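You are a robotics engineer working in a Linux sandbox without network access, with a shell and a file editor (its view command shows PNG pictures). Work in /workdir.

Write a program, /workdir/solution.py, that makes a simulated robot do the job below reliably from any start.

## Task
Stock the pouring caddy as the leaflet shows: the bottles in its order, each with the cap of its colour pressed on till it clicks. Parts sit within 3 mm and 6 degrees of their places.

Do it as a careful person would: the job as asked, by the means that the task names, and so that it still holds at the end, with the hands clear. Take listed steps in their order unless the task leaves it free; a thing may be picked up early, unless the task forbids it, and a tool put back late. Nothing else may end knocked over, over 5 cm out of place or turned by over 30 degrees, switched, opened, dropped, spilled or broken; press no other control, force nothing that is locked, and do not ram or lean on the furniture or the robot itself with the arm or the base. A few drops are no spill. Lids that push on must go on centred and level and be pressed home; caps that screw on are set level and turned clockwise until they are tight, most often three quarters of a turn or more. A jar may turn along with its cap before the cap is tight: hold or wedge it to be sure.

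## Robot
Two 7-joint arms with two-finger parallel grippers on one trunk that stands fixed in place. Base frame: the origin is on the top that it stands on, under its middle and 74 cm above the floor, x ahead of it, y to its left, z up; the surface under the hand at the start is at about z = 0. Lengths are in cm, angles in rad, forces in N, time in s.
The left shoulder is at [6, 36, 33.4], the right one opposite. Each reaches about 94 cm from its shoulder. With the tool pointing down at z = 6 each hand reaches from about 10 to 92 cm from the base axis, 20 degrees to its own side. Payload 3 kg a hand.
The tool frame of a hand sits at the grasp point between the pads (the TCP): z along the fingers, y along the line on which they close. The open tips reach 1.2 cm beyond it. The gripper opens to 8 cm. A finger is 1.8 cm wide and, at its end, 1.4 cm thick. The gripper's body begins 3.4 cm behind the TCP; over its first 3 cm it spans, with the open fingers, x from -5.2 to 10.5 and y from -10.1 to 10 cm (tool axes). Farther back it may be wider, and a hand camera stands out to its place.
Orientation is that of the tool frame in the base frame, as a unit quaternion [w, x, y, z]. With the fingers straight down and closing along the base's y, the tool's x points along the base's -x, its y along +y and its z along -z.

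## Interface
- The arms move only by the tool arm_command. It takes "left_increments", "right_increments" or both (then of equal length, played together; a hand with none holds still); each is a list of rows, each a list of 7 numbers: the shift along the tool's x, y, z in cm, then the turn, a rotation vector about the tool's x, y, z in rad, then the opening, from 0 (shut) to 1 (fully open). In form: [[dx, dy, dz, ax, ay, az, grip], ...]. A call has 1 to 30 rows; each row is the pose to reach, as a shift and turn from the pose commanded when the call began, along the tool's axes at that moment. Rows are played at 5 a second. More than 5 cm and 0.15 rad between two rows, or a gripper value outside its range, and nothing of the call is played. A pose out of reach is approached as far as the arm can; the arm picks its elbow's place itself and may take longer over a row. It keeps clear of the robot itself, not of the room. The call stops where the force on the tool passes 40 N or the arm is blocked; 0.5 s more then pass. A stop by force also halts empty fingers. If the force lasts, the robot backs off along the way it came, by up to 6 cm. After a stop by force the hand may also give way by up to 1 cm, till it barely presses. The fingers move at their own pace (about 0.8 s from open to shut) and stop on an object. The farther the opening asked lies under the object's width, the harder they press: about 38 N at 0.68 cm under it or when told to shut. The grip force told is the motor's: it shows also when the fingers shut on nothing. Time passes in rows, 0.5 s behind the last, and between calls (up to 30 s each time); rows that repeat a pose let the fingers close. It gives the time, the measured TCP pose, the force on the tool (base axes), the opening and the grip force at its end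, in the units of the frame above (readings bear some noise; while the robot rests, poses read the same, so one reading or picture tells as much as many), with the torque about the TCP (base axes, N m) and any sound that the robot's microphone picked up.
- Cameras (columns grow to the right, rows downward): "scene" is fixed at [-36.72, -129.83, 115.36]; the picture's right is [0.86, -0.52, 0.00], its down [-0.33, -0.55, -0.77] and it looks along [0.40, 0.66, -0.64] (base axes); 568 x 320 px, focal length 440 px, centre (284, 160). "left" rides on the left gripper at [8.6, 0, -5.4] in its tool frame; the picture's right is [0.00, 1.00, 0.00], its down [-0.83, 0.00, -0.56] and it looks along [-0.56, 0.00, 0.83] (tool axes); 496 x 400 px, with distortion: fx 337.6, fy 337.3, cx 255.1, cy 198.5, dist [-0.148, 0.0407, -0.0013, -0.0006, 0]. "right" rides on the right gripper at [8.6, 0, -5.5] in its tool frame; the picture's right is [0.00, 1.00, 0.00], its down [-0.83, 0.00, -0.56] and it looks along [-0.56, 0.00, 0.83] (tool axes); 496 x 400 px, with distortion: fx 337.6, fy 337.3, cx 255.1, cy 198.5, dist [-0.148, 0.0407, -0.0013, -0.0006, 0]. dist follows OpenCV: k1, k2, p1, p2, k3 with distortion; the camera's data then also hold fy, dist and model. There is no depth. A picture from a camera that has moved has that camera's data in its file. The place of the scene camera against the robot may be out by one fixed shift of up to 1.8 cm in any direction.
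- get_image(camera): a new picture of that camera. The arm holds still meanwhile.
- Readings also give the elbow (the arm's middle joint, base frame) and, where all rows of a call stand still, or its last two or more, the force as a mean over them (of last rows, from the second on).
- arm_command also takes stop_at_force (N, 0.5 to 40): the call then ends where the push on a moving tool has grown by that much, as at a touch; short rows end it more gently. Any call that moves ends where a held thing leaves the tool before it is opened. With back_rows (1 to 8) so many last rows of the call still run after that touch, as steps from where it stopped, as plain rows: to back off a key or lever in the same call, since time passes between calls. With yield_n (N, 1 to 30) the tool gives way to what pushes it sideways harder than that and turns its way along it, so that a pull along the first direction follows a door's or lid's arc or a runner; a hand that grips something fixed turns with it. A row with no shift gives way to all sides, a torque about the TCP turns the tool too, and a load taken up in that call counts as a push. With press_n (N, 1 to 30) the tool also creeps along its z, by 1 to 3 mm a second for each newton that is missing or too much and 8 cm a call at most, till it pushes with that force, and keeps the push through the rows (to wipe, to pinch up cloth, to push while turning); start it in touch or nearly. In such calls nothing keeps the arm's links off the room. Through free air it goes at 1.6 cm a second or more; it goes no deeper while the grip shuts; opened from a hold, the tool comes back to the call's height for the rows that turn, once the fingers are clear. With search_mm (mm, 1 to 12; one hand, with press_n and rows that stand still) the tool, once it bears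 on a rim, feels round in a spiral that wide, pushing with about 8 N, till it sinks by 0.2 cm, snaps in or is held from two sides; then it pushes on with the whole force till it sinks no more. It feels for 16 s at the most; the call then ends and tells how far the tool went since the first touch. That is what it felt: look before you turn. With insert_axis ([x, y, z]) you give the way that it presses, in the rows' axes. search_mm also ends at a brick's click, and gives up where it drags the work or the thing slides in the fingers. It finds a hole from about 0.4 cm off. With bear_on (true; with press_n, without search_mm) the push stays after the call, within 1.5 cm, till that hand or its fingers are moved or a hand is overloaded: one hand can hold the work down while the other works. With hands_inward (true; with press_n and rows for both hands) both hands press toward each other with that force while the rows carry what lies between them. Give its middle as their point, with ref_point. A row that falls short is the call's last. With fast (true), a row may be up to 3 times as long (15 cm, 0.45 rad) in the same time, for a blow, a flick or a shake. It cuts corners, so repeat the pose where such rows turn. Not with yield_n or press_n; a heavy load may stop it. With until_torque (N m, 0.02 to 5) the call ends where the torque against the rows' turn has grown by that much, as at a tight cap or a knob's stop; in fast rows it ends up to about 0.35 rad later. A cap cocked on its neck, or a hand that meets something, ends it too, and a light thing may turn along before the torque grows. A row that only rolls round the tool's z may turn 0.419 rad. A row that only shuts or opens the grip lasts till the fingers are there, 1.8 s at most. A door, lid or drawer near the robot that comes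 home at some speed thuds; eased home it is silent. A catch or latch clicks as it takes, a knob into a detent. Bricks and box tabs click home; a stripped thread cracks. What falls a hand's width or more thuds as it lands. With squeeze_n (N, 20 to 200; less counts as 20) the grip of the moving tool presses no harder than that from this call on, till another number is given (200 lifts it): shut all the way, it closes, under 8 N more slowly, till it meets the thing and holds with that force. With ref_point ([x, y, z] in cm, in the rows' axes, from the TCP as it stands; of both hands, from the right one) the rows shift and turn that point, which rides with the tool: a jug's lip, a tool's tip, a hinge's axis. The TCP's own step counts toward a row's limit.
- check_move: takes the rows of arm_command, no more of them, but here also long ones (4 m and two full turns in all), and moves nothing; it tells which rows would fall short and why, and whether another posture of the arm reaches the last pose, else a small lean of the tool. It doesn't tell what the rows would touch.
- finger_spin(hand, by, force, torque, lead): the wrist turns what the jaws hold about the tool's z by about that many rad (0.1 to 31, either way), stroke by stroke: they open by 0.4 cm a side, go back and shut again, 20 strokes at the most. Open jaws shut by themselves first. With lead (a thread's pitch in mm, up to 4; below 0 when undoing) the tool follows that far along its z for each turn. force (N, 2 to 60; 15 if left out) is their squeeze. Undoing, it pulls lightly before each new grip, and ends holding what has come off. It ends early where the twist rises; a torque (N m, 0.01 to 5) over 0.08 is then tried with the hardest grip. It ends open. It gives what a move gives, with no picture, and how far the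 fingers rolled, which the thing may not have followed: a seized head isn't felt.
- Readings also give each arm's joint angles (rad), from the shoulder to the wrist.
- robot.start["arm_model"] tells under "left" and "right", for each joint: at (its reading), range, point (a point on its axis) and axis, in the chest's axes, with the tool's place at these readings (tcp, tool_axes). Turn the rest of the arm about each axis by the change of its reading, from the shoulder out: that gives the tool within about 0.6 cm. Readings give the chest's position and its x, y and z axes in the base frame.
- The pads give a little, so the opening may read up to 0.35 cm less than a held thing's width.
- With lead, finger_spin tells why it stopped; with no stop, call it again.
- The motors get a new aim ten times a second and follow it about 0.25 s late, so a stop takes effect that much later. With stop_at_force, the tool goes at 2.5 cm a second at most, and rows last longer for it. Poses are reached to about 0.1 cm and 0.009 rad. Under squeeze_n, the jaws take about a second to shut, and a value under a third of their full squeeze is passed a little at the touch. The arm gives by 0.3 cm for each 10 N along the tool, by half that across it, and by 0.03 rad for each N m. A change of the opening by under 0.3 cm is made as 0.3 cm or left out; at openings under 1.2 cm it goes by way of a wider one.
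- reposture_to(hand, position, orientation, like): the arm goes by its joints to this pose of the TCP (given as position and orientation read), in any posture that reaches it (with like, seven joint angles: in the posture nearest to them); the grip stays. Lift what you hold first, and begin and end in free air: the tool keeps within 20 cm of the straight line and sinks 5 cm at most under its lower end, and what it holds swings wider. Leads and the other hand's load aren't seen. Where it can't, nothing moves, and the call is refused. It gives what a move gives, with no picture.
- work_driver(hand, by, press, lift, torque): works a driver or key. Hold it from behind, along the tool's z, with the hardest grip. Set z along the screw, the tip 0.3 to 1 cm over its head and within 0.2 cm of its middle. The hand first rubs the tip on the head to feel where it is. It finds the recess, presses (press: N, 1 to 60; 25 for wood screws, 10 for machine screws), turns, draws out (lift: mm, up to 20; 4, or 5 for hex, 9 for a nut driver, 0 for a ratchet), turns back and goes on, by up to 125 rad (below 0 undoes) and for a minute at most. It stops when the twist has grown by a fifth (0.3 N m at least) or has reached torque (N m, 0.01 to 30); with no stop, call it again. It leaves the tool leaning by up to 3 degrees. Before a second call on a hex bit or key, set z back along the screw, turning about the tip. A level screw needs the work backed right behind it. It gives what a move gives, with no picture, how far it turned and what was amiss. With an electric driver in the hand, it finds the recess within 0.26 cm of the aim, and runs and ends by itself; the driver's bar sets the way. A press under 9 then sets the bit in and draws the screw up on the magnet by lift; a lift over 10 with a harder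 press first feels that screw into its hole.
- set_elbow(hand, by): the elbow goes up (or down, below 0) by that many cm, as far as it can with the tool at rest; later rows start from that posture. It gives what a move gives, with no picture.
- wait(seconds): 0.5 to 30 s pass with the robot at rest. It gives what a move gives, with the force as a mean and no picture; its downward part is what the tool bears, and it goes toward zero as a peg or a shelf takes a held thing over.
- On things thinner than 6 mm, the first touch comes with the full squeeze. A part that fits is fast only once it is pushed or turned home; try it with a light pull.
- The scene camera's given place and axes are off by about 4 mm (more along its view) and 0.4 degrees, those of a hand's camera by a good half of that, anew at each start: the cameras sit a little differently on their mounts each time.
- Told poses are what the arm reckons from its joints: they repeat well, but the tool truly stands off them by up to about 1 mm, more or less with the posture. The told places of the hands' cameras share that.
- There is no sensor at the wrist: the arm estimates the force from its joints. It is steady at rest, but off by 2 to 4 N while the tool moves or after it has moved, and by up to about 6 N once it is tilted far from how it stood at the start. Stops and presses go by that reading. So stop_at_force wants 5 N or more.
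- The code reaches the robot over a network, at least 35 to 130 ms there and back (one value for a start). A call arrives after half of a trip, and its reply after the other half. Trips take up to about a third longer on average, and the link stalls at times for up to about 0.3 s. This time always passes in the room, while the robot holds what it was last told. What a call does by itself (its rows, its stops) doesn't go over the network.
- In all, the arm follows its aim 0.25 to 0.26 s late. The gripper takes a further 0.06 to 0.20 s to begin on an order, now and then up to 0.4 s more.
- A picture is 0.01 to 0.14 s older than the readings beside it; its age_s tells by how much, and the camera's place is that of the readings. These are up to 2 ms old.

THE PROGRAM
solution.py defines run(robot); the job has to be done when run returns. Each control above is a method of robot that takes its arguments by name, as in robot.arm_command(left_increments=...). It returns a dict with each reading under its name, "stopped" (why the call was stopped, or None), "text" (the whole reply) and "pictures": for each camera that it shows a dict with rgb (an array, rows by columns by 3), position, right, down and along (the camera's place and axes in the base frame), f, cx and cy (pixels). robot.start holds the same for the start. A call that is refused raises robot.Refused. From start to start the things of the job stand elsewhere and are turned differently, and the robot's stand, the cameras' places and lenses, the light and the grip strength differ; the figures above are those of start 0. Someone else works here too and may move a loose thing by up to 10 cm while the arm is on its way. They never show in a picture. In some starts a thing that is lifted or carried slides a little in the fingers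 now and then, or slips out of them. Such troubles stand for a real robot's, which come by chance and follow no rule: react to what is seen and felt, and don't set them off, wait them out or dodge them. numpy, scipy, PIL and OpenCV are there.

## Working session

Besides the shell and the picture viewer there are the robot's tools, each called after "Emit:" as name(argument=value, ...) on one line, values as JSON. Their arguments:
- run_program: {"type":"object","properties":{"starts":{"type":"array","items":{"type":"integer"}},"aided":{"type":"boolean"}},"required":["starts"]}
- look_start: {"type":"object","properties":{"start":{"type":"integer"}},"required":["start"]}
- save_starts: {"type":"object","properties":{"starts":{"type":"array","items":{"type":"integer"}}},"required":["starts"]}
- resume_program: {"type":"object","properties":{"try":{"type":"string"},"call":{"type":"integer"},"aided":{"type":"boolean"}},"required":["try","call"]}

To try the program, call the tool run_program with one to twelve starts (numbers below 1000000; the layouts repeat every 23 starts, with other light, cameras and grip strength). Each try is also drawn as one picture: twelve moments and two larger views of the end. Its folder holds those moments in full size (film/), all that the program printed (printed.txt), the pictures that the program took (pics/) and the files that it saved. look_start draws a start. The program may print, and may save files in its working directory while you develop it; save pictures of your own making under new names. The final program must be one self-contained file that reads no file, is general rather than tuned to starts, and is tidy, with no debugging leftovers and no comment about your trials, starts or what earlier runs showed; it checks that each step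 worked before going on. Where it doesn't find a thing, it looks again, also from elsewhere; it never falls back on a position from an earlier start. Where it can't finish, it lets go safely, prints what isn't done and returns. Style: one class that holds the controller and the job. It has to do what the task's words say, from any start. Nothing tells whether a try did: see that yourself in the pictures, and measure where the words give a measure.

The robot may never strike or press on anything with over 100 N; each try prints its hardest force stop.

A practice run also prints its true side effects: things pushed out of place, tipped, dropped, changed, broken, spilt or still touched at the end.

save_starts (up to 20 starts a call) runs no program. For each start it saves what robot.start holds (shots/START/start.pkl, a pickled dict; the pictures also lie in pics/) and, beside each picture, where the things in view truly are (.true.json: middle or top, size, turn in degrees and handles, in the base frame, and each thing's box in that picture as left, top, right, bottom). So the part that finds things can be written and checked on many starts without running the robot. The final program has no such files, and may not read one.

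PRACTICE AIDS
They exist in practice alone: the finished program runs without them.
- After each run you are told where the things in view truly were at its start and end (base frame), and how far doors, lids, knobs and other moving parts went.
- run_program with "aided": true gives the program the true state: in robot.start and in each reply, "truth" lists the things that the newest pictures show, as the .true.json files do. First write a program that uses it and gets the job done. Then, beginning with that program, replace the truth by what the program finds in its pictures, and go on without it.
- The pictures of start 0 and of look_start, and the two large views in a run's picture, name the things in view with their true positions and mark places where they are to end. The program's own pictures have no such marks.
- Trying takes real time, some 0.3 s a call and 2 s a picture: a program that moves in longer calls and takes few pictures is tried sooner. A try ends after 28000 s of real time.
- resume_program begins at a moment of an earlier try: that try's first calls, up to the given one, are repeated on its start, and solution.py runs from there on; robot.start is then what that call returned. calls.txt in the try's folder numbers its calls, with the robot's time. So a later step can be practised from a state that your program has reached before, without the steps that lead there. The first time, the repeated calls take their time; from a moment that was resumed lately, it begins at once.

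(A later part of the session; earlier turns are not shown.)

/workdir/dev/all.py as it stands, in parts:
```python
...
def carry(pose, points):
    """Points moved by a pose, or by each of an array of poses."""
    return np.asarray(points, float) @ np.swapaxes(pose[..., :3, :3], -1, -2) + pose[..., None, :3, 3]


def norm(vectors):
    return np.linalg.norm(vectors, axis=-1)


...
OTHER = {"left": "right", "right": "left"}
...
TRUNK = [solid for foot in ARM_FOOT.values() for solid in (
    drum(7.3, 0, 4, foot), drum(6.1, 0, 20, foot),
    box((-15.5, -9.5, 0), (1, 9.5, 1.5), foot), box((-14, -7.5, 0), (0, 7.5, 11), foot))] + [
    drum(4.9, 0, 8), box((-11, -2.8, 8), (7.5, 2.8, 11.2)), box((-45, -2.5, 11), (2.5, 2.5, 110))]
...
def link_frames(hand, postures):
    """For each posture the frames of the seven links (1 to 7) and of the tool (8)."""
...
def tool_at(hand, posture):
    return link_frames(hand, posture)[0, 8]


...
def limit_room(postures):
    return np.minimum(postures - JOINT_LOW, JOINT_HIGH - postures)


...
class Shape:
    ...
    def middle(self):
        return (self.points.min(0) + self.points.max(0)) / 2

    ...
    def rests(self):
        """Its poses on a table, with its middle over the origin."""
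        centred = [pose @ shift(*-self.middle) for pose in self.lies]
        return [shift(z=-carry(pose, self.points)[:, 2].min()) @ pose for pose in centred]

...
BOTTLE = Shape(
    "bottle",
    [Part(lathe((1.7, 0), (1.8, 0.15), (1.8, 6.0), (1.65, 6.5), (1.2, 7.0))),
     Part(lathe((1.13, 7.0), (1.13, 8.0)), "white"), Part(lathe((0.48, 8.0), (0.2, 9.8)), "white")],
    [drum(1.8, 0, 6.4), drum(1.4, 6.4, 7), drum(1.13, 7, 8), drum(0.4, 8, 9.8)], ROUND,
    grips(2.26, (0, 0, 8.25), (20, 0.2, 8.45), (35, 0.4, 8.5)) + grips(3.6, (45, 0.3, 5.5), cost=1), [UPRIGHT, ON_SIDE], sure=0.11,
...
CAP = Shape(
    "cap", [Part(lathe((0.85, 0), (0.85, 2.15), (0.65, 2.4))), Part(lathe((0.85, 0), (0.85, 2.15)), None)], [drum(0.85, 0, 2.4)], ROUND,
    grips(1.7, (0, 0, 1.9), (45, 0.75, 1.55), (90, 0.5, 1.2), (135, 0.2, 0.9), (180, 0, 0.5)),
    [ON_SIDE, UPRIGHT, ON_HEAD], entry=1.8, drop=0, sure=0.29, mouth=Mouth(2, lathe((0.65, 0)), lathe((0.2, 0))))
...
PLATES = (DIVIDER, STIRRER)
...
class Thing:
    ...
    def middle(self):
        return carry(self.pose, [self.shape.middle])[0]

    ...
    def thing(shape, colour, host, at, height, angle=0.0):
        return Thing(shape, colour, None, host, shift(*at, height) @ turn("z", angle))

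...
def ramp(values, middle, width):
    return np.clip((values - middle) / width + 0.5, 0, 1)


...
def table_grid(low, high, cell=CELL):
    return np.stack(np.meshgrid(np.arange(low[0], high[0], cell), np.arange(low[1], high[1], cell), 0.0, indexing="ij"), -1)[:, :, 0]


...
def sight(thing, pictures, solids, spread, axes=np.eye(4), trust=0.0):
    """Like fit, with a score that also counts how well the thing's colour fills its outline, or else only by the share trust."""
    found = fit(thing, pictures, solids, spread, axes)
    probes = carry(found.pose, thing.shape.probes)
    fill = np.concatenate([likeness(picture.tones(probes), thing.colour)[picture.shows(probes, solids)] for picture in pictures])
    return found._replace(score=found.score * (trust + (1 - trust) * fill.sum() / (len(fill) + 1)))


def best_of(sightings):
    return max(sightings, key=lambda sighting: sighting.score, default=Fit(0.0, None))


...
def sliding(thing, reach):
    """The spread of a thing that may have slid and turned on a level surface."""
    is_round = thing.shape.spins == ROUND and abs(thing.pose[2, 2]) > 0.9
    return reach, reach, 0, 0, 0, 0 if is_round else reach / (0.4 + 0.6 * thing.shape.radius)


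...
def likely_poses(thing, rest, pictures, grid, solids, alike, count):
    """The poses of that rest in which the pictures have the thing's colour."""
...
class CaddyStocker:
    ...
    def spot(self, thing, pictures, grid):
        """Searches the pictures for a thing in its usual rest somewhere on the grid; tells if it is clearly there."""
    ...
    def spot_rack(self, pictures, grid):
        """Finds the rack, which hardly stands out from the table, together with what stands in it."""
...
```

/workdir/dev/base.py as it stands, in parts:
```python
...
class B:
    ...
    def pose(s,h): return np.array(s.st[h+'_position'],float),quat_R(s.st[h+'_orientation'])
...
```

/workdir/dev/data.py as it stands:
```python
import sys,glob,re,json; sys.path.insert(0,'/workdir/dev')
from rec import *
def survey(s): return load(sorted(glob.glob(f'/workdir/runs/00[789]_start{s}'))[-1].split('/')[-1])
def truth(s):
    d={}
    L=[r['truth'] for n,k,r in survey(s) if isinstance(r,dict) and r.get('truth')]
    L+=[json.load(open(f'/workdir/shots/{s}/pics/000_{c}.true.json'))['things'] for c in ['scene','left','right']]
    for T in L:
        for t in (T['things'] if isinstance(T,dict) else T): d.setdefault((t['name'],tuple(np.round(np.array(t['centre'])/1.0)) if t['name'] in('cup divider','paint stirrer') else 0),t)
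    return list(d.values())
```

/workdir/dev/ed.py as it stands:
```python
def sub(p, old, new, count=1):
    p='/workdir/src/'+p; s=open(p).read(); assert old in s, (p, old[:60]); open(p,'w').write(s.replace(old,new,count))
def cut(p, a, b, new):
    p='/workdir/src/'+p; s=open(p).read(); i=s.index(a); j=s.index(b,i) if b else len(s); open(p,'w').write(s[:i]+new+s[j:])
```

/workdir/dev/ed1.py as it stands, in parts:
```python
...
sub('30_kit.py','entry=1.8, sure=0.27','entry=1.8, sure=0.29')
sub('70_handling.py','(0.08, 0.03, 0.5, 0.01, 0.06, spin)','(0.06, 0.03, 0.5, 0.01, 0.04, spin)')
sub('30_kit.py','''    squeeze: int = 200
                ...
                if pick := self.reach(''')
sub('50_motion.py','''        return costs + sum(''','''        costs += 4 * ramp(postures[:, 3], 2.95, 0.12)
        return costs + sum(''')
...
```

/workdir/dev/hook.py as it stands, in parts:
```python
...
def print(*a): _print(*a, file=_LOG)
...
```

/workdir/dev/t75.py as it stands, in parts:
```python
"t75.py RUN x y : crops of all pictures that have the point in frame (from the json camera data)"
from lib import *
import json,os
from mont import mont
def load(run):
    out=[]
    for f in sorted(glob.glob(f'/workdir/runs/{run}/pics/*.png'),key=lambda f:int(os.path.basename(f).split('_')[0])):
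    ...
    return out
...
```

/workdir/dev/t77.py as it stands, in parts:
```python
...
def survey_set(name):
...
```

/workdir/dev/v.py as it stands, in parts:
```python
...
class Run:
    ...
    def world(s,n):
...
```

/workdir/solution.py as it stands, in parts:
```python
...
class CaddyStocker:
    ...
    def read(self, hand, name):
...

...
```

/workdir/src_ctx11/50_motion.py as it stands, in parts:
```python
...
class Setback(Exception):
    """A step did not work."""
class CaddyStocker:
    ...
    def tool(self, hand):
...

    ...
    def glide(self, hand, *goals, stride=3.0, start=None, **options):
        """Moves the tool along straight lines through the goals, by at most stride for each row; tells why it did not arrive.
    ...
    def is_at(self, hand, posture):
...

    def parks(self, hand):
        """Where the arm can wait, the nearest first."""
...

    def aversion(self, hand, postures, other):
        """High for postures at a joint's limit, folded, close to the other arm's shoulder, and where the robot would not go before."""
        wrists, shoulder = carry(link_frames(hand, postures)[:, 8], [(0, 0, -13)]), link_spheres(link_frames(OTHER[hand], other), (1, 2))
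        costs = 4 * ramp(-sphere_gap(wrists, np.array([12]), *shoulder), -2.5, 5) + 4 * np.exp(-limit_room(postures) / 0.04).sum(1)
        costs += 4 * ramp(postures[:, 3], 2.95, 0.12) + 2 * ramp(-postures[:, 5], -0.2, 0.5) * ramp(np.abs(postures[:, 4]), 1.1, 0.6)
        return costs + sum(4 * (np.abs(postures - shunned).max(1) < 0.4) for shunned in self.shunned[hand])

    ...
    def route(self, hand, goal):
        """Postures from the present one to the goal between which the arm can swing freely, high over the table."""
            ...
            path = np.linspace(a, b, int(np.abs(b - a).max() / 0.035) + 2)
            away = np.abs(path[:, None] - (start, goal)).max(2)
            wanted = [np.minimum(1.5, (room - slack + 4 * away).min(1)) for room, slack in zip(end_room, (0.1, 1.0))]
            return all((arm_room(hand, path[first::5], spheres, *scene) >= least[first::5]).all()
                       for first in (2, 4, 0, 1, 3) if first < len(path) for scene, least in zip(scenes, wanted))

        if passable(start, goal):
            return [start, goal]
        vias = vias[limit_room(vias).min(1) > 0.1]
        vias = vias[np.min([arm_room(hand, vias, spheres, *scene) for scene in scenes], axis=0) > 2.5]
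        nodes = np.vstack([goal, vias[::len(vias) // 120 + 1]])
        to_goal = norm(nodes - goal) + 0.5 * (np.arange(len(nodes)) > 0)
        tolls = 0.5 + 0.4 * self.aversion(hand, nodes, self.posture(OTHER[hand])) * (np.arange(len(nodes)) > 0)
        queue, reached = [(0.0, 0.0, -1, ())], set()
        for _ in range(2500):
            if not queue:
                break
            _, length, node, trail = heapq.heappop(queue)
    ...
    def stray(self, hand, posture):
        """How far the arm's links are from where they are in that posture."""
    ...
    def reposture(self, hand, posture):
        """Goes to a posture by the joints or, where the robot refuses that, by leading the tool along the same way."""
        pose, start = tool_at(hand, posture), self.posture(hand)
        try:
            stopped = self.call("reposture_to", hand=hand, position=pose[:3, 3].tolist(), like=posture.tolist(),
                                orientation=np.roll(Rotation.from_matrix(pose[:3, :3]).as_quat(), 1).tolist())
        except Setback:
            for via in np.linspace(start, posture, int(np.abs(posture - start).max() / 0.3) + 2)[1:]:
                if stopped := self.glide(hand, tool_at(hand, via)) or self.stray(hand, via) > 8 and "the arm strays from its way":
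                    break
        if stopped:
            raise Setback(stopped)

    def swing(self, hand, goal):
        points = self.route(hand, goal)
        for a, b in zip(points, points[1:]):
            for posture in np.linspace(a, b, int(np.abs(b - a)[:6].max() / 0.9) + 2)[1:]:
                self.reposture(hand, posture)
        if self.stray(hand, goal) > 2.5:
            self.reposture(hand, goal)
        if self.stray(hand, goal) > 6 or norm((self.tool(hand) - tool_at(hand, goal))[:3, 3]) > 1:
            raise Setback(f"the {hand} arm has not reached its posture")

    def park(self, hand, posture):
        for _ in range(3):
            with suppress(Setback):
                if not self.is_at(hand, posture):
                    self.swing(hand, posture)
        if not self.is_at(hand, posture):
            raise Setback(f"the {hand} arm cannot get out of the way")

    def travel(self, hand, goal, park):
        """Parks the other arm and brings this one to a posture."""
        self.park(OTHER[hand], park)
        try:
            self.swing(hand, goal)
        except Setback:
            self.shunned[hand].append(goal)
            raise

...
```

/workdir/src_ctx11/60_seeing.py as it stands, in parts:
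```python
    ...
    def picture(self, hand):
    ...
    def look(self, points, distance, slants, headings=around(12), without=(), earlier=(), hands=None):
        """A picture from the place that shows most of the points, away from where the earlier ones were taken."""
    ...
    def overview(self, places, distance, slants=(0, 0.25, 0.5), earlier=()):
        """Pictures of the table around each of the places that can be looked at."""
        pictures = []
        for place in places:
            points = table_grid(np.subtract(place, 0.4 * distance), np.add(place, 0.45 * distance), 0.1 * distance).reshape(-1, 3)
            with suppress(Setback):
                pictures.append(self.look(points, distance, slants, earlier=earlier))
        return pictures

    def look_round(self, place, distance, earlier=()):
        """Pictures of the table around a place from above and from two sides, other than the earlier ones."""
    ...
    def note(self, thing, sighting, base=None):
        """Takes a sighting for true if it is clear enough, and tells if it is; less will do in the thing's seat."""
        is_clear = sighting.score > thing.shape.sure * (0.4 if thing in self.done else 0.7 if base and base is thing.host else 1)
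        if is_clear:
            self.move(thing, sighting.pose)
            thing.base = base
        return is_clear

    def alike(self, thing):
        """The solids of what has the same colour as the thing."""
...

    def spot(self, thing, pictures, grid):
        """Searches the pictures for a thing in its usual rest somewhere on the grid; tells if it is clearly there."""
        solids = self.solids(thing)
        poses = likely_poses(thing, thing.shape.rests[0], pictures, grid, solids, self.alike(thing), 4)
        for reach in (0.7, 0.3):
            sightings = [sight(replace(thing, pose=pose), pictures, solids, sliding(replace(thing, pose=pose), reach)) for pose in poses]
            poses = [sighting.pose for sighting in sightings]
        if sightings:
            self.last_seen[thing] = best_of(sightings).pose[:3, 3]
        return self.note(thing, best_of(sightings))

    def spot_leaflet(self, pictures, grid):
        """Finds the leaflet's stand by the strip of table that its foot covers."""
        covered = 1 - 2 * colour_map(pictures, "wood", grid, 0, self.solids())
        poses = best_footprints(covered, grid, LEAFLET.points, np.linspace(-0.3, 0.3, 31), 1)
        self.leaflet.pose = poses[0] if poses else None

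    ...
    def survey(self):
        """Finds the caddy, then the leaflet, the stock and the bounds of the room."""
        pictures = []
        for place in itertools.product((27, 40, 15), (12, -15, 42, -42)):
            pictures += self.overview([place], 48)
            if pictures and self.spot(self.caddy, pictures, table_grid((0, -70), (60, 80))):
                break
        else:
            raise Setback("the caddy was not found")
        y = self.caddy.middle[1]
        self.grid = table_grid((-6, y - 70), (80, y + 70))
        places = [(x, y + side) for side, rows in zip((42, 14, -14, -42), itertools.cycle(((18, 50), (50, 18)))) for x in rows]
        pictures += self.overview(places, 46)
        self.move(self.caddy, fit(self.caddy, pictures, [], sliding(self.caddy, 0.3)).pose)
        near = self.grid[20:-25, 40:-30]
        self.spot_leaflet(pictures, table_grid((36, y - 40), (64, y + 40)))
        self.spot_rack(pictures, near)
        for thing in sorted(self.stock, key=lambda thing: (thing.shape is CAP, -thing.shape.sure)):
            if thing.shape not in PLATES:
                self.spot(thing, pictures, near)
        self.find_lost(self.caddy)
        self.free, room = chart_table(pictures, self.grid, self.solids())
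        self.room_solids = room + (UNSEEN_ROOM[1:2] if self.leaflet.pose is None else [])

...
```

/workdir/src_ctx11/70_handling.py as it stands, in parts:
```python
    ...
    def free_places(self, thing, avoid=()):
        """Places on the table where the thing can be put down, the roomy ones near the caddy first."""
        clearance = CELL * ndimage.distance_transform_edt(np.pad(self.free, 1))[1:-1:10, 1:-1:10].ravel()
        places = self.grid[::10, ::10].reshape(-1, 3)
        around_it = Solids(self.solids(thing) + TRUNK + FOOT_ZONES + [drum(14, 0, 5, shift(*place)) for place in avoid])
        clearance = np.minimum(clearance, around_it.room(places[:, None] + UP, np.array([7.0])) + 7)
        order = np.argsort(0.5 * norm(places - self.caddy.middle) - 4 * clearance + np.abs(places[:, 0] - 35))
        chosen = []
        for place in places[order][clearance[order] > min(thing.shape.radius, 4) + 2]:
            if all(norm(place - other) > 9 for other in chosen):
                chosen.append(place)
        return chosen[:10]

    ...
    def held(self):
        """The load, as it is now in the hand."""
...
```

```bash
cd /workdir; cp -r src src_ctx12; cat > /tmp/e.py <<'EOF'
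from ed import *
sub('50_motion.py', '''        costs += 4 * ramp(postures[:, 3], 2.95, 0.12) + 2 * ramp(-postures[:, 5], -0.2, 0.5) * ramp(np.abs(postures[:, 4]), 1.1, 0.6)
''', '''        elbow, roll, wrist = postures[:, 3], np.abs(postures[:, 4]), postures[:, 5]
        costs += 4 * ramp(elbow, 2.95, 0.12) + 8 * ramp(elbow, 2.78, 0.12) * ramp(-np.abs(roll - 1.6), -0.5, 0.2)
        costs += 2 * ramp(-wrist, -0.2, 0.5) * ramp(roll, 1.1, 0.6)
''')
sub('50_motion.py', '''        vias = vias[limit_room(vias).min(1) > 0.1]
''', '''        vias = vias[(limit_room(vias).min(1) > 0.1) & (link_frames(hand, vias)[:, 8, 2, 3] < 70)]
''')
sub('50_motion.py', '''                if stopped := self.glide(hand, tool_at(hand, via)) or self.stray(hand, via) > 8 and "the arm strays from its way":
''', '''                if (stopped := self.glide(hand, tool_at(hand, via))) or self.stray(hand, via) > 8:
''')
cut('50_motion.py', '    def swing(self', '    def park(self', '''    def swing(self, hand, goal):
        """Brings the arm to a posture, planning anew whenever it has left the route."""
        for slack in (2.5, 2.5, 6, 6, 6):
            points = self.route(hand, goal)
            legs = [np.linspace(a, b, int(np.abs(b - a)[:6].max() / 0.9) + 2)[1:] for a, b in zip(points, points[1:])]
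            for posture in np.vstack(legs):
                self.reposture(hand, posture)
                if not self.is_at(hand, posture):
                    break
            if self.stray(hand, goal) < slack and norm((self.tool(hand) - tool_at(hand, goal))[:3, 3]) < 1:
                return
        raise Setback(f"the {hand} arm has not reached its posture")

''')
sub('50_motion.py', '''        """Parks the other arm and brings this one to a posture."""
        self.park(OTHER[hand], park)
''', '''        """Parks the other arm, if need be after making way for it, and brings this one to a posture."""
        try:
            self.park(OTHER[hand], park)
        except Setback:
            self.park(hand, self.parks(hand)[0])
            self.park(OTHER[hand], park)
''')
sub('60_seeing.py', '''                pictures.append(self.look(points, distance, slants, earlier=earlier))
        return pictures
''', '''                pictures.append(self.look(points, distance, slants, earlier=earlier))
                pictures[-1].robot += self.held().solids if self.load else []
        return pictures
''')
sub('60_seeing.py', '''        """Takes a sighting for true if it is clear enough, and tells if it is; less will do in the thing's seat."""
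        is_clear = sighting.score > thing.shape.sure * (0.4 if thing in self.done else 0.7 if base and base is thing.host else 1)
''', '''        """Takes a sighting for true if it is clear enough, and tells if it is; less will do in a seat, and for a caddy with things in it."""
        share = 0.4 if thing in self.done else 0.7 if base and base is thing.host else 0.6 if thing is self.caddy and self.done else 1
        is_clear = sighting.score > share * thing.shape.sure
''')
sub('70_handling.py', 'norm(places - self.caddy.middle)', 'norm(places - self.grid.mean((0, 1)))')
EOF
cd dev; cat ed.py; PYTHONPATH=. python3 /tmp/e.py; cat hook.py | head -120; cat t76.py; cat t77.py
```

```text
def sub(p, old, new, count=1):
    p='/workdir/src/'+p; s=open(p).read(); assert old in s, (p, old[:60]); open(p,'w').write(s.replace(old,new,count))
def cut(p, a, b, new):
    p='/workdir/src/'+p; s=open(p).read(); i=s.index(a); j=s.index(b,i) if b else len(s); open(p,'w').write(s[:i]+new+s[j:])


# ==== DEV HOOK (not in the final build)
import pickle as _pickle, time as _time, traceback as _tb, base64 as _b64, zlib as _zlib
np.set_printoptions(precision=2, suppress=True, linewidth=220)
_LOG = open("log.txt", "w", buffering=1) if __name__ != "__off__" else None
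_print = print
def print(*a): _print(*a, file=_LOG)
_NAMES = {"caddy": "pouring caddy", "split cup": "split cup", "divider": "cup divider", "stirrer": "paint stirrer",
          "measuring cup": "measuring cup", "strainer": "flower strainer", "canvas": "small black canvas"}


class _Recorder:
    def __init__(self, robot, first=0):
        self._r, self.log, self.n = robot, [], first
        self.Refused, self.start = robot.Refused, robot.start
        self.log.append(("start", {}, self.slim(robot.start)))
        self.truth = robot.start.get("truth")
        self.first = first

    @staticmethod
    def slim(r):
        r = dict(r)
        if r.get("pictures"):
            r["pictures"] = {c: {k: v for k, v in p.items() if k != "rgb"} for c, p in r["pictures"].items()}
        return r

    def __getattr__(self, name):
        def f(**kw):
            self.n += 1
            try:
                r = getattr(self._r, name)(**kw)
            except self._r.Refused as e:
                self.log.append((name, kw, str(e))); print(f"  [{self.n}] REFUSED", name, str(e)[:150])
                raise
            self.log.append((name, kw, self.slim(r)))
            if r.get("truth") is not None: self.truth = r["truth"]
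            if r.get("stopped"): print(f"  [{self.n}] STOP {name}: {r['stopped'].split('; the commanded')[0].replace('the force on the tool changed by as much as was asked', 'touch')}")
            if r.get("heard"): print(f"  [{self.n}] HEARD {r['heard']}")
            for line in (r.get("text") or "").split("\n"):
                if line and not line.startswith(("head pan", "clock", "left", "right", "chest", "stops so far", "heard")) and name != "get_image" and "stopped" not in line[:10].lower(): print(f"  [{self.n}] TEXT {line[:200]}")
            return r
        return f


_clearest, _scores = clearest, []
def clearest(*s):
    _scores.append(np.array([x.score for x in s])); return _clearest(*s)


_openness, _open = openness, []
def openness(*a):
    _open.append(_openness(*a)); return _open[-1]


class _Dev(CaddyStocker):
    current = None
    notes, states, t0 = [], {}, _time.time()

    def say(self, *a):
        print(f"  [{self.robot.n}]", *a)

    def true_of(self, thing, near):
        name = _NAMES.get(thing.shape.name) or f"{thing.colour} {'paint bottle' if thing.shape is BOTTLE else 'spout cap'}"
        T = [t for t in self.robot.truth or [] if t["name"] == name]
        return min(T, key=lambda t: norm(np.array(t["centre"]) - near), default=None)

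    def err(self, thing):
        if thing is None or thing.pose is None: return ""
        t = self.true_of(thing, thing.middle)
        return f"{thing} err {thing.middle - t['centre']} tilt {t['tilt']}" if t else ""

    def plain(self):
        index = lambda t: None if t is None else self.things.index(t)
        return dict(things=[(t.pose, index(t.base)) for t in self.things], mount={h: m.copy() for h, m in self.mount.items()},
                    load=self.load and (index(self.load.thing), self.load.hand, tuple(self.load.grip)), wood=dict(self.wood))

    def picture(self, hand):
        p = super().picture(hand)
        self.notes.append((self.robot.n, self.plain()))
        return p

    def plan_pick(self, thing, avoid=()):
        t = _time.process_time(); r = super().plan_pick(thing, avoid)
        if not r: return self.say(f"no pick for {thing} {thing.middle}")
        self.say(f"pick {thing} {thing.middle} {r.hand} lean {np.degrees(lean(r.pose @ r.grip.pose @ DOWN)):.0f} w{r.grip.width} cost {r.cost:.1f} q{r.posture} cpu {_time.process_time() - t:.1f}")
        return r

    def resight(self, thing, picture, solids, doubt=1):
        r = super().resight(thing, picture, solids, doubt)
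        if thing is self.current or r.score < 0.6 * thing.shape.sure or thing is self.caddy and norm((r.pose - thing.pose)[:3, 3]) > 0.15: self.say(f"resight {thing} {r.score:.2f} d {six_of(inverse(thing.pose) @ r.pose) * (1, 1, 1, 57.3, 57.3, 57.3)}")
        return r

    def settle(self, hand, goal, point, tolerance):
        n = self.robot.n; super().settle(hand, goal, point, tolerance)
        self.say(f"settle x{self.robot.n - n} miss {(carry(goal, [point]) - carry(self.tool(hand), [point]))[0]} rot {six_of(inverse(goal) @ self.tool(hand))[3:] * 57.3}", self.err(self.current) if not self.load else "")

    def aim(self, host):
        g = self.load.grip.pose; h = host and host.pose
        _scores.clear(); super().aim(host)
        d = six_of(inverse(self.load.grip.pose) @ g)
        self.say(f"aim {_scores[0]} gap {self.read(self.load.hand, 'finger_gap'):.2f} dgrip {d[:3]} {d[3:] * 57.3} dhost {host and (host.pose - h)[:3, 3]}", self.err(self.held()), self.err(host))

    def place(self, put, host):
        self.say(f"put {'seat' if host else 'stopover'} {put.pose[:3, 3]} cost {put.cost:.1f} q{put.posture}")
        super().place(put, host)

    def set_fingers(self, hand, opening, **options):
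        if self.load and opening > 0:
            self.say(f"release at {self.held().pose[:3, 3] - self.load.thing.goal[:3, 3]} F {self.read(hand, 'wrist_force')}")
        super().set_fingers(hand, opening, **options)

    def edge_in(self, rim):
        self._rim = rim
        try: return super().edge_in(rim)
        finally: self._rim = None

    _rim = None
    def glide(self, hand, *goals, **options):
        r = super().glide(hand, *goals, **options)
from t75 import *
import lib
for run,last,true in (('022_start34',48,(45.8,-33.6)),('022_start38',None,(37.6,-42.7))):
    Ps=[P for P in load(run) if 0<P.n][:10 if last else 9]; w=WOOD.copy()
    for h in 'lr':
        own=[P for P in Ps if os.path.exists(f'/workdir/runs/{run}/pics/{P.n:03d}_{"left" if h=="l" else "right"}.png')]
        if own:
            M=pad_mount(own[:4])[0]
            for P in own: P.mount=M
    for P in Ps: P.wood=w; P.balance([]); w=P.wood
    c=CaddyStocker(type('R',(),dict(start={}))); c.spot(c.caddy,Ps,table_grid((0,-70),(60,80))); y=c.caddy.middle[1]
    c.grid=table_grid((-6,y-70),(80,y+70)); near=c.grid[20:-25,40:-30]; c.spot_leaflet(Ps,table_grid((36,y-40),(64,y+40))); c.spot_rack(Ps,near); keep=lib.best_of
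    for thing in sorted(c.stock,key=lambda t:(t.shape is CAP,-t.shape.sure)):
        if thing.shape in PLATES: continue
        seen=[]
        def bo(s): s=list(s); seen[:]=s; return keep(s)
        lib.best_of=bo; c.spot(thing,Ps,near); lib.best_of=keep
        if thing.colour in('orange','yellow'): print(run,[P.n for P in Ps][-1],thing,[(float(round(s.score,2)),s.pose[:2,3].round(1).tolist()) for s in seen])
"t77.py RUNS... : replay the survey's vision; margins of true against false sightings"
from v import *
import t75,time
NAMES={"caddy":"pouring caddy","split cup":"split cup","divider":"cup divider","stirrer":"paint stirrer","measuring cup":"measuring cup","strainer":"flower strainer","canvas":"small black canvas"}
def survey_set(name):
    R=Run(name); end=min(R.states); ns=[n for n in R.shots if n<=end]; mount=R.notes[ns[-1]]['mount']
    Ps=[R.picture(n) for n in ns]
    for P in Ps: P.mount=mount[P.hand]
    T=[t for n in [0]+ns for t in (R.log[n][2].get('truth') or [])]
    return R,Ps,T,R.world(ns[-1])
def replay(name):
    R,Ps,T,c=survey_set(name); st=R.states[min(R.states)]
    for t in c.things: t.pose=t.base=None
    c.caddy.pose=st['things'][0][0]; y=c.caddy.middle[1]; c.grid=table_grid((-6,y-70),(80,y+70)); near=c.grid[20:-25,40:-30]
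    c.leaflet.pose=st['things'][2][0]; c.spot_rack(Ps,near); out=[]
    global best_of; keep=best_of
    for thing in sorted(c.stock,key=lambda t:(t.shape is CAP,-t.shape.sure)):
        if thing.shape in PLATES: continue
        seen=[]
        def best_of(s): s=list(s); seen[:]=s; return keep(s)
        import lib; lib.best_of=best_of
        c.spot(thing,Ps,near); lib.best_of=keep
        nm=NAMES.get(thing.shape.name) or f"{thing.colour} {'paint bottle' if thing.shape is BOTTLE else 'spout cap'}"
        tr=[t['centre'] for t in T if t['name']==nm]
        if not tr: continue
        d=[norm(carry(s.pose,[thing.shape.middle])[0]-tr[0]) for s in seen]
        good=max([s.score for s,e in zip(seen,d) if e<1],default=0); bad=max([s.score for s,e in zip(seen,d) if e>=1],default=0)
        out.append((str(thing),good/thing.shape.sure,bad/thing.shape.sure))
    best_of=keep
    return out
if __name__=='__main__':
    res={}
    for name in sys.argv[2:]:
        for d in sorted(glob.glob(f'/workdir/runs/{name}_start*')):
            if os.path.exists(d+'/rec.pkl'):
                try: res[d]=replay(os.path.basename(d))
                except Exception as e: print(d,repr(e)); continue
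                print(os.path.basename(d),' | '.join(f'{n} {g:.1f}/{b:.1f}' for n,g,b in res[d] if g<1.25 or b>0.65),flush=True)
    pickle.dump(res,open(sys.argv[1],'wb'))
```

```bash
cd /workdir; export OMP_NUM_THREADS=1 OPENBLAS_NUM_THREADS=1; cat > /tmp/e.py <<'EOF'
from ed import *
sub('60_seeing.py', 'pictures, grid, solids, self.alike(thing), 4)', 'pictures, grid, solids, solids + TRUNK, 4)')
EOF
cd dev; PYTHONPATH=. python3 /tmp/e.py; sed -n 120,200p hook.py; cat build.py; cat lib.py | head -20; python3 build.py dev; time python3 t76.py
```

```text
        r = super().glide(hand, *goals, **options)
        if r and "falls short" in r: self.say("SHORT", six_of(inverse(goals[-1]) @ self.tool(hand)), self.posture(hand))
        if self._rim is not None and options.get("stride") == 0.2:
            d = six_of(inverse(self._rim) @ self.held().pose); g = six_of(inverse(self._rim) @ goals[-1] @ inverse(self.load.grip.pose))
            self.say(f"edge at {d[:3]} {(d[3:] * 57.3).round(1)} lag {(d - g)[:3]} F {self._rim[:3, :3].T @ self.read(hand, 'wrist_force')}")
        return r

    def check_seat(self, thing, pictures):
        super().check_seat(thing, pictures)
        self.say("seated", thing, thing in self.done, _scores[-1], self._fit.pose is not None and six_of(inverse(thing.goal) @ self._fit.pose) * (1, 1, 1, 57.3, 57.3, 57.3), self.err(thing) if len(pictures) == 1 else "")

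    def sight_seated(self, thing, pictures):
        self._fit = super().sight_seated(thing, pictures); return self._fit

    def locate(self, thing, pictures, grid):
        t = _time.process_time(); _scores.append(None); super().locate(thing, pictures, grid)
        self.say("locate", thing, _scores[-1], thing.pose is not None and f"{thing.middle} lean {np.degrees(lean(thing.pose)):.0f} level {thing.is_level} base {thing.base}", self.err(thing), f"cpu {_time.process_time() - t:.0f}")

    def face(self, thing):
        _open.clear(); old = thing.pose; super().face(thing)
        self.say("face", thing, np.array(_open), f"lean {np.degrees(lean(old)):.0f} -> {np.degrees(lean(thing.pose)):.0f}", self.err(thing))

    def inspect(self):
        print(f"== [{self.robot.n}] inspect"); self.current = None; super().inspect()

    def step(self, thing):
        self.current = thing
        if not self.load:
            st = self.plain(); index = self.things.index
            st.update(reading={k: v for k, v in self.reading.items() if k not in ("pictures", "truth")}, opening=dict(self.opening), done=[index(t) for t in self.done], unfaced=[index(t) for t in self.unfaced],
                      last_seen={index(t): v for t, v in self.last_seen.items()}, room=[tuple(s) for s in self.room_solids], grid=(self.grid[0, 0], self.grid[-1, -1]), free=np.packbits(self.free),
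                      data={k: v for k, v in self.pad_views["left"][0].data.items() if k != "rgb"}, thing=index(thing))
            self.states[self.robot.n] = st
        print(f"== [{self.robot.n}] t={self.reading['clock']:.0f} real={_time.time() - self.t0:.0f} {thing}")
        super().step(thing)

    def restore(self, st):
        T = self.things
        for t, (pose, base) in zip(T, st["things"]): t.pose, t.base = pose, None if base is None else T[base]
        self.load = st["load"] and Load(T[st["load"][0]], st["load"][1], Grip(*st["load"][2]))
        self.mount, self.wood, self.opening = st["mount"], st["wood"], st["opening"]
        self.reading = {**st["reading"], **self.reading}
        self.done, self.last_seen = {T[i] for i in st["done"]}, {T[i]: v for i, v in st["last_seen"].items()}
        self.unfaced = {T[i] for i in st['unfaced']} if 'unfaced' in st else {t for t in self.stock if t.shape.mouth and T.index(t) not in st['faced']}
        self.room_solids = [Solid(*s) for s in st["room"]]
        self.grid = table_grid(st["grid"][0], st["grid"][1] + CELL / 2)
        self.free = np.unpackbits(st["free"])[:self.grid[..., 0].size].reshape(self.grid.shape[:2]).astype(bool)
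        view = Picture({**st["data"], "rgb": np.zeros((400, 496, 3), np.uint8)}, "left", np.eye(4), CAMERA, [])
        self.pad_views = {h: [view] * 5 for h in HANDS}

    def start_up(self):
        if not _STATE: super().start_up()

    def survey(self):
        if _STATE: return self.restore(_STATE)
        super().survey()
        print("survey: missing", [str(t) for t in self.things if t.pose is None], "caddy", self.caddy.middle)

    def put_in(self, thing):
        i = self.stock.index(thing)
        if thing in self.done or _STATE and i + 3 < _STATE["thing"]: return
        if _ONLY is None or i in _ONLY: super().put_in(thing)

    def work(self):
        global PASSES
        if _ONLY is not None: PASSES = 1
        super().work()


def run(robot):
    r = _Recorder(robot, _FIRST)
    c = _Dev(r)
    try:
        c.work()
    except Exception:
        _tb.print_exc(file=_LOG); _tb.print_exc(file=__import__("sys").stdout)
    _print("not done:", [str(t) for t in c.stock if t not in c.done])
    _print(f"END calls {r.n} t={c.reading['clock']:.0f} real={_time.time() - c.t0:.0f} cpu={_time.process_time():.0f}")
    _pickle.dump(dict(log=r.log, first=r.first, notes=c.notes, states=c.states), open("rec.pkl", "wb"))


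"usage: build.py final | dev [only=0,1,2] [resume=RUN:CALL (my numbering)] [exp=FILE]"
import sys,glob,pickle,base64,zlib
src=''.join(open(f).read() for f in sorted(glob.glob('/workdir/src/[0-9]*.py')))
if sys.argv[1]=='dev':
    o=dict(a.split('=') for a in sys.argv[2:]); src+=open('/workdir/dev/hook.py').read()
    src+=f"_ONLY = {eval('['+o['only']+']') if 'only' in o else None}\n"
    if 'resume' in o:
        run,call=o['resume'].split(':'); call=int(call); d=pickle.load(open(f'/workdir/runs/{run}/rec.pkl','rb'))
        k=max(n for n in d['states'] if n<=call); st=d['states'][k]; log=d['log'][:call-d['first']+1]
        for n,note in d['notes']:
            if k<n<=call: st.update(note)
        for nm,kw,r in log:
            if isinstance(r,dict): st['reading'].update({a:b for a,b in r.items() if a not in('pictures','truth')})
            for h in('left','right'):
                if h+'_increments' in kw: st['opening'][h]=kw[h+'_increments'][-1][6]*8
        theirs=d.get('skew',0); theirs+=sum(isinstance(r,str) for _,_,r in log)
        print('resume_program call =',call-theirs)
        src+=f"_FIRST = {call-theirs}\n_STATE = _pickle.loads(_zlib.decompress(_b64.b64decode({base64.b64encode(zlib.compress(pickle.dumps(st)))!r})))\n"
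    else: src+="_FIRST, _STATE = 0, None\n"
    if 'exp' in o: src+=open(o['exp']).read()
compile(src,'s','exec'); open('/workdir/solution.py','w').write(src); print(len(src.split('\n')),'lines')
import sys,glob; sys.path.insert(0,'/workdir/dev')
from data import *
exec(compile(''.join(open(_f).read() for _f in sorted(glob.glob('/workdir/src/[0-9]*.py'))),'/workdir/dev/all.py','exec')); open('/workdir/dev/all.py','w').write(''.join(open(_f).read() for _f in sorted(glob.glob('/workdir/src/[0-9]*.py'))))
np.set_printoptions(precision=2,suppress=True,linewidth=220)
KINDS={'pouring caddy':(CADDY,'brown',0),'split cup':(SPLIT_CUP,'white',90),'cup divider':(DIVIDER,'teal',90),'paint stirrer':(STIRRER,'table',0),'measuring cup':(MEASURING_CUP,'sky',0),'flower strainer':(STRAINER,'pink',0),'small black canvas':(CANVAS,'black',0)}
def true_thing(t):
    n=t['name']
    if n.endswith('paint bottle'): sh,c,a=BOTTLE,n.split()[0],0
    elif n.endswith('spout cap'): sh,c,a=CAP,n.split()[0],0
    elif n in KINDS: sh,c,a=KINDS[n]
    else: return None
    return Thing(sh,c,shift(*t['centre'])@turn('z',np.radians(t['yaw']+a))@turn('y',-np.radians(t['tilt']) if t['tilt']>20 else 0)@shift(*-sh.middle))
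def true_things(s): return [t for t in map(true_thing,truth(s)) if t]
def tool_of(rd,h):
    T=shift(*rd[h+'_position']); T[:3,:3]=Rotation.from_quat(np.roll(rd[h+'_orientation'],-1)).as_matrix(); return T
def pictures_of(log,mounts=None):
    out=[]
    for i,c,p,rd,_ in pics(log):
        if c=='scene': continue
        T=tool_of(rd,c); o=OTHER[c]
2176 lines
022_start34 48 yellow bottle [(0.23, [42.2, 33.5])]
022_start34 48 orange bottle [(0.18, [20.0, 25.9]), (0.04, [9.8, 44.6]), (0.04, [9.8, 44.6])]
022_start34 48 yellow cap [(0.39, [40.6, -38.7]), (0.13, [11.7, 44.7])]
022_start34 48 orange cap [(0.25, [46.6, -33.2]), (0.07, [7.6, 45.4]), (0.01, [4.2, -45.9])]
022_start38 43 yellow bottle [(0.4, [53.4, 18.7]), (0.02, [41.4, -25.3])]
022_start38 43 orange bottle [(0.42, [58.4, 12.4])]
022_start38 43 yellow cap [(0.52, [41.8, -27.4])]
022_start38 43 orange cap [(0.44, [37.3, -41.4])]
real	0m18.521s
user	0m17.591s
sys	0m0.342s
```

```bash
cd /workdir/dev; export OMP_NUM_THREADS=1 OPENBLAS_NUM_THREADS=1; (python3 t77.py /tmp/m21.pkl 021 > /tmp/m21.txt 2>&1 &) ; time python3 t77.py /tmp/m22.pkl 022 | cut -c1-220; sleep 20; cut -c1-220 /tmp/m21.txt; grep -n "sure" ../src/30_kit.py | cut -c1-200
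```

```text
022_start23 black canvas 1.9/0.7 | sky measuring cup 1.9/0.7
022_start24 sky measuring cup 1.5/0.8
022_start27 black canvas 1.8/0.7 | sky measuring cup 2.0/0.8
022_start28 sky measuring cup 2.3/0.8
022_start29 black canvas 2.7/0.7 | sky measuring cup 2.6/0.8
022_start35 black canvas 2.3/0.7 | sky measuring cup 2.3/0.9
022_start36 
022_start37 black canvas 2.1/0.8 | sky measuring cup 2.2/0.7
022_start42 white split cup 1.8/0.8 | black canvas 1.8/0.7 | sky measuring cup 1.9/1.0
022_start45 sky measuring cup 1.9/1.0
021_start0 black canvas 1.9/0.8 | sky measuring cup 2.1/0.9
021_start1 sky measuring cup 1.6/0.8
021_start11 black canvas 1.5/0.8 | sky measuring cup 1.7/0.8
021_start13 
021_start16 sky measuring cup 2.0/0.8
021_start20 black canvas 2.3/0.7 | sky measuring cup 2.1/0.7
021_start22 sky measuring cup 1.9/1.0
021_start5 sky measuring cup 2.3/0.8
021_start8 black canvas 1.2/0.6 | sky measuring cup 2.0/0.9
021_start9 sky measuring cup 1.0/0.9
80:    sure: float = 0.15   # Score from which a sighting of it counts.
177:    [box((-17.8, -7.5, 0), (17.8, 7.5, DECK)), box((-1.6, -1.6, DECK), (1.6, 1.6, 4.2), shift(*POST))], spins=1, sure=0.3)
186:    grips(2.26, (0, 0, 8.25), (20, 0.2, 8.45), (35, 0.4, 8.5)) + grips(3.6, (45, 0.3, 5.5), cost=1), [UPRIGHT, ON_SIDE], sure=0.11,
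191:    [ON_SIDE, UPRIGHT, ON_HEAD], entry=1.8, drop=0, sure=0.29, mouth=Mouth(2, lathe((0.65, 0)), lathe((0.2, 0))))
197:    lies=[UPRIGHT, ON_SIDE, ON_FACE, ON_HEAD], sure=0.3, corner=(2.5, 3.9), mouth=Mouth(4, border(4.7, 7.5, 5), border(3.4, 6.2, 5)),
206:    lies=[ON_FACE], sure=0.3, corner=(0.9, 0), cant=0.6, spares=edge_grips(1.8, 10.5, 6.5, 1.0))
210:    entry=1.0, drop=0, sure=0.25, corner=(-1.65, -1.65), cant=0.45, mouth=Mouth(2, border(4.1, 4.1, 0), border(1.6, 1.6, 0)),
219:    sure=0.2, corner=(1.9, 0), mouth=Mouth(2, lathe((1.76, 4.8)), lathe((1.2, 4.8)), 0.03),
real	1m6.808s
user	1m4.307s
sys	0m0.386s
```

```bash
cd /workdir/dev; export OMP_NUM_THREADS=1 OPENBLAS_NUM_THREADS=1; cat > /tmp/t.py <<'EOF'
import sys; sys.path.insert(0,'/workdir/dev')
from t77 import *
import lib
for name in ('021_start9','022_start42','022_start45','021_start22'):
    R,Ps,T,c=survey_set(name); st=R.states[min(R.states)]
    for t in c.things: t.pose=t.base=None
    c.caddy.pose=st['things'][0][0]; y=c.caddy.middle[1]; c.grid=table_grid((-6,y-70),(80,y+70)); near=c.grid[20:-25,40:-30]
    c.leaflet.pose=st['things'][2][0]; c.spot_rack(Ps,near); keep=lib.best_of
    for thing in sorted(c.stock,key=lambda t:(t.shape is CAP,-t.shape.sure)):
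        if thing.shape in PLATES: continue
        seen=[]
        def bo(s): s=list(s); seen[:]=s; return keep(s)
        lib.best_of=bo; c.spot(thing,Ps,near); lib.best_of=keep
        if thing.colour=='sky':
            print(name,[(round(s.score,2),s.pose[:2,3].round(1).tolist()) for s in seen])
            for s in seen[:3]:
                t=min(T,key=lambda t:norm(np.array(t['centre'][:2])-s.pose[:2,3])); print('    ',t['name'],t['centre'])
EOF
python3 /tmp/t.py
```

```text
021_start9 [(np.float64(0.2), [6.8, 19.9]), (np.float64(0.18), [41.4, 78.7]), (np.float64(0.03), [45.5, 24.4]), (np.float64(0.03), [45.5, 24.4])]
     measuring cup [6.5, 19.9, 2.4]
     blue paint bottle [41.2, 78.5, 4.9]
     green spout cap [40.0, 34.3, 0.9]
022_start42 [(np.float64(0.38), [22.9, -8.1]), (np.float64(0.2), [41.3, 39.5])]
     measuring cup [23.1, -8.3, 2.4]
     blue paint bottle [41.3, 39.4, 4.9]
022_start45 [(np.float64(0.39), [18.0, 26.1]), (np.float64(0.2), [11.1, 68.8])]
     measuring cup [18.2, 26.1, 2.4]
     blue paint bottle [11.1, 68.8, 4.9]
021_start22 [(np.float64(0.38), [18.2, 25.9]), (np.float64(0.2), [11.2, 68.7])]
     measuring cup [18.2, 26.1, 2.4]
     blue paint bottle [11.1, 68.8, 4.9]
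```

```bash
cd /workdir/dev; export OMP_NUM_THREADS=1 OPENBLAS_NUM_THREADS=1; sed -i 's/key=lambda t:(t.shape is CAP,-t.shape.sure)/key=lambda t:t.shape is CAP/' t77.py; (python3 t77.py /tmp/m21.pkl 021 > /tmp/m21.txt 2>&1 &) ; python3 t77.py /tmp/m22.pkl 022 | cut -c1-220; sleep 10; cut -c1-220 /tmp/m21.txt
```

```text
022_start23 blue bottle 1.7/1.7 | black canvas 1.9/0.7 | sky measuring cup 0.0/0.7
022_start24 blue bottle 1.7/1.6
022_start27 blue bottle 1.8/1.9 | black canvas 1.8/0.7 | sky measuring cup 0.0/0.8
022_start28 blue bottle 2.1/1.8
022_start29 blue bottle 1.6/2.0 | black canvas 2.7/1.0 | sky measuring cup 0.0/0.8
022_start35 blue bottle 2.4/2.0 | black canvas 2.3/0.7
022_start36 blue bottle 1.6/2.0 | sky measuring cup 0.0/0.5
022_start37 blue bottle 1.5/1.7 | black canvas 2.1/0.8 | sky measuring cup 0.0/0.7
022_start42 blue bottle 2.3/1.9 | white split cup 1.8/0.8 | black canvas 1.8/0.7
022_start45 blue bottle 2.2/1.9
021_start0 blue bottle 2.0/1.9 | black canvas 1.9/0.8
021_start1 blue bottle 1.8/1.7
021_start11 blue bottle 1.3/1.3 | black canvas 1.5/0.8
021_start13 blue bottle 1.9/1.8
021_start16 blue bottle 2.1/1.9
021_start20 blue bottle 1.9/1.9 | black canvas 2.3/0.7
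021_start22 blue bottle 2.1/2.0
021_start5 blue bottle 2.1/2.0
021_start8 blue bottle 1.7/1.9 | black canvas 1.2/0.6 | sky measuring cup 0.0/0.9
021_start9 blue bottle 2.0/1.0 | sky measuring cup 1.0/0.2
```

```bash
cd /workdir/dev; export OMP_NUM_THREADS=1 OPENBLAS_NUM_THREADS=1; cat > /tmp/e.py <<'EOF'
from ed import *
cut('60_seeing.py', '    def spot(self', '    def spot_leaflet', '''    def sight_resting(self, thing, pictures, grid):
        """The best sighting of a thing in its usual rest somewhere on the grid, and the best one elsewhere."""
        solids = self.solids(thing)
        poses = likely_poses(thing, thing.shape.rests[0], pictures, grid, solids, solids + TRUNK, 4)
        for reach in (0.7, 0.3):
            sightings = [sight(replace(thing, pose=pose), pictures, solids, sliding(replace(thing, pose=pose), reach)) for pose in poses]
            poses = [sighting.pose for sighting in sightings]
        best = best_of(sightings)
        return best, best_of(rival for rival in sightings if norm((rival.pose - best.pose)[:3, 3]) > 3)

    def spot(self, thing, pictures, grid):
        """Searches the pictures for a thing in its usual rest; tells if it is clearly there."""
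        best, _ = self.sight_resting(thing, pictures, grid)
        if best.score:
            self.last_seen[thing] = best.pose[:3, 3]
        return self.note(thing, best)

    def spot_stock(self, pictures, grid):
        """Finds the loose stock: first what is least mistakable, since a thing that is known is not taken for another."""
        def doubt(thing):
            best, rival = self.sight_resting(thing, pictures, grid)
            return thing.shape is CAP, (rival.score - best.score) / thing.shape.sure

        for thing in sorted((thing for thing in self.stock if thing.shape not in PLATES), key=doubt):
            self.spot(thing, pictures, grid)

''')
sub('60_seeing.py', '''        for thing in sorted(self.stock, key=lambda thing: (thing.shape is CAP, -thing.shape.sure)):
            if thing.shape not in PLATES:
                self.spot(thing, pictures, near)
''', '''        self.spot_stock(pictures, near)
''')
EOF
PYTHONPATH=. python3 /tmp/e.py
cat > t77.py <<'EOF'
"t77.py RUNS... : replay the survey's vision; margins of true against false sightings"
from v import *
import t75,time
NAMES={"caddy":"pouring caddy","split cup":"split cup","divider":"cup divider","stirrer":"paint stirrer","measuring cup":"measuring cup","strainer":"flower strainer","canvas":"small black canvas"}
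def survey_set(name):
    R=Run(name); end=min(R.states); ns=[n for n in R.shots if n<=end]; mount=R.notes[ns[-1]]['mount']
    Ps=[R.picture(n) for n in ns]
    for P in Ps: P.mount=mount[P.hand]
    T=[t for n in [0]+ns for t in (R.log[n][2].get('truth') or [])]
    return R,Ps,T,R.world(ns[-1])
def replay(name):
    R,Ps,T,c=survey_set(name); st=R.states[min(R.states)]
    for t in c.things: t.pose=t.base=None
    c.caddy.pose=st['things'][0][0]; y=c.caddy.middle[1]; c.grid=table_grid((-6,y-70),(80,y+70)); near=c.grid[20:-25,40:-30]
    c.leaflet.pose=st['things'][2][0]; c.spot_rack(Ps,near); out={}
    f=c.sight_resting
    def g(thing,*a): out[thing]=f(thing,*a); return out[thing]
    c.sight_resting=g; c.spot_stock(Ps,near); res=[]
    for thing,(b,r) in out.items():
        k=c.things.index(thing); ref=st['things'][k][0]
        nm=NAMES.get(thing.shape.name) or f"{thing.colour} {'paint bottle' if thing.shape is BOTTLE else 'spout cap'}"
        tr=[t['centre'] for t in T if t['name']==nm]
        e=norm(carry(b.pose,[thing.shape.middle])[0]-tr[0]) if tr and b.pose is not None else 0
        res.append((str(thing)+(' WRONG' if e>1 else ''),b.score/thing.shape.sure,r.score/thing.shape.sure))
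    return res
if __name__=='__main__':
    for name in sys.argv[1:]:
        for d in sorted(glob.glob(f'/workdir/runs/{name}_start*')):
            if os.path.exists(d+'/rec.pkl'):
                try: res=replay(os.path.basename(d))
                except Exception as e: print(d,repr(e)); continue
                print(os.path.basename(d),' | '.join(f'{n} {g:.1f}/{b:.1f}' for n,g,b in res if g<1.25 or b>0.55*g or 'WRONG' in n),flush=True)
EOF
(python3 t77.py 021 > /tmp/m21.txt 2>&1 &) ; time python3 t77.py 022 | cut -c1-220; sleep 10; cut -c1-220 /tmp/m21.txt
```

```text
022_start23 
022_start24 
022_start27 
022_start28 
022_start29 
022_start35 
022_start36 
022_start37 
022_start42 
022_start45 
021_start0 
021_start1 
021_start11 
021_start13 
021_start16 
021_start20 
021_start22 
021_start5 
021_start8 black canvas 1.2/0.6
021_start9 sky measuring cup 1.0/0.2
real	2m8.443s
user	1m58.672s
sys	0m0.293s
```

```bash
cd /workdir/dev; python3 - <<'EOF'
s=open('hook.py').read()
s=s.replace("        if self.load and opening > 0:\n","        if self.load and opening > 0 and self.load.thing.host.pose is not None:\n")
open('hook.py','w').write(s)
EOF
python3 build.py final; python3 lint.py ../solution.py; python3 build.py dev
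```

```text
1987 lines
unknown attrs {'FAR'}
2189 lines
```

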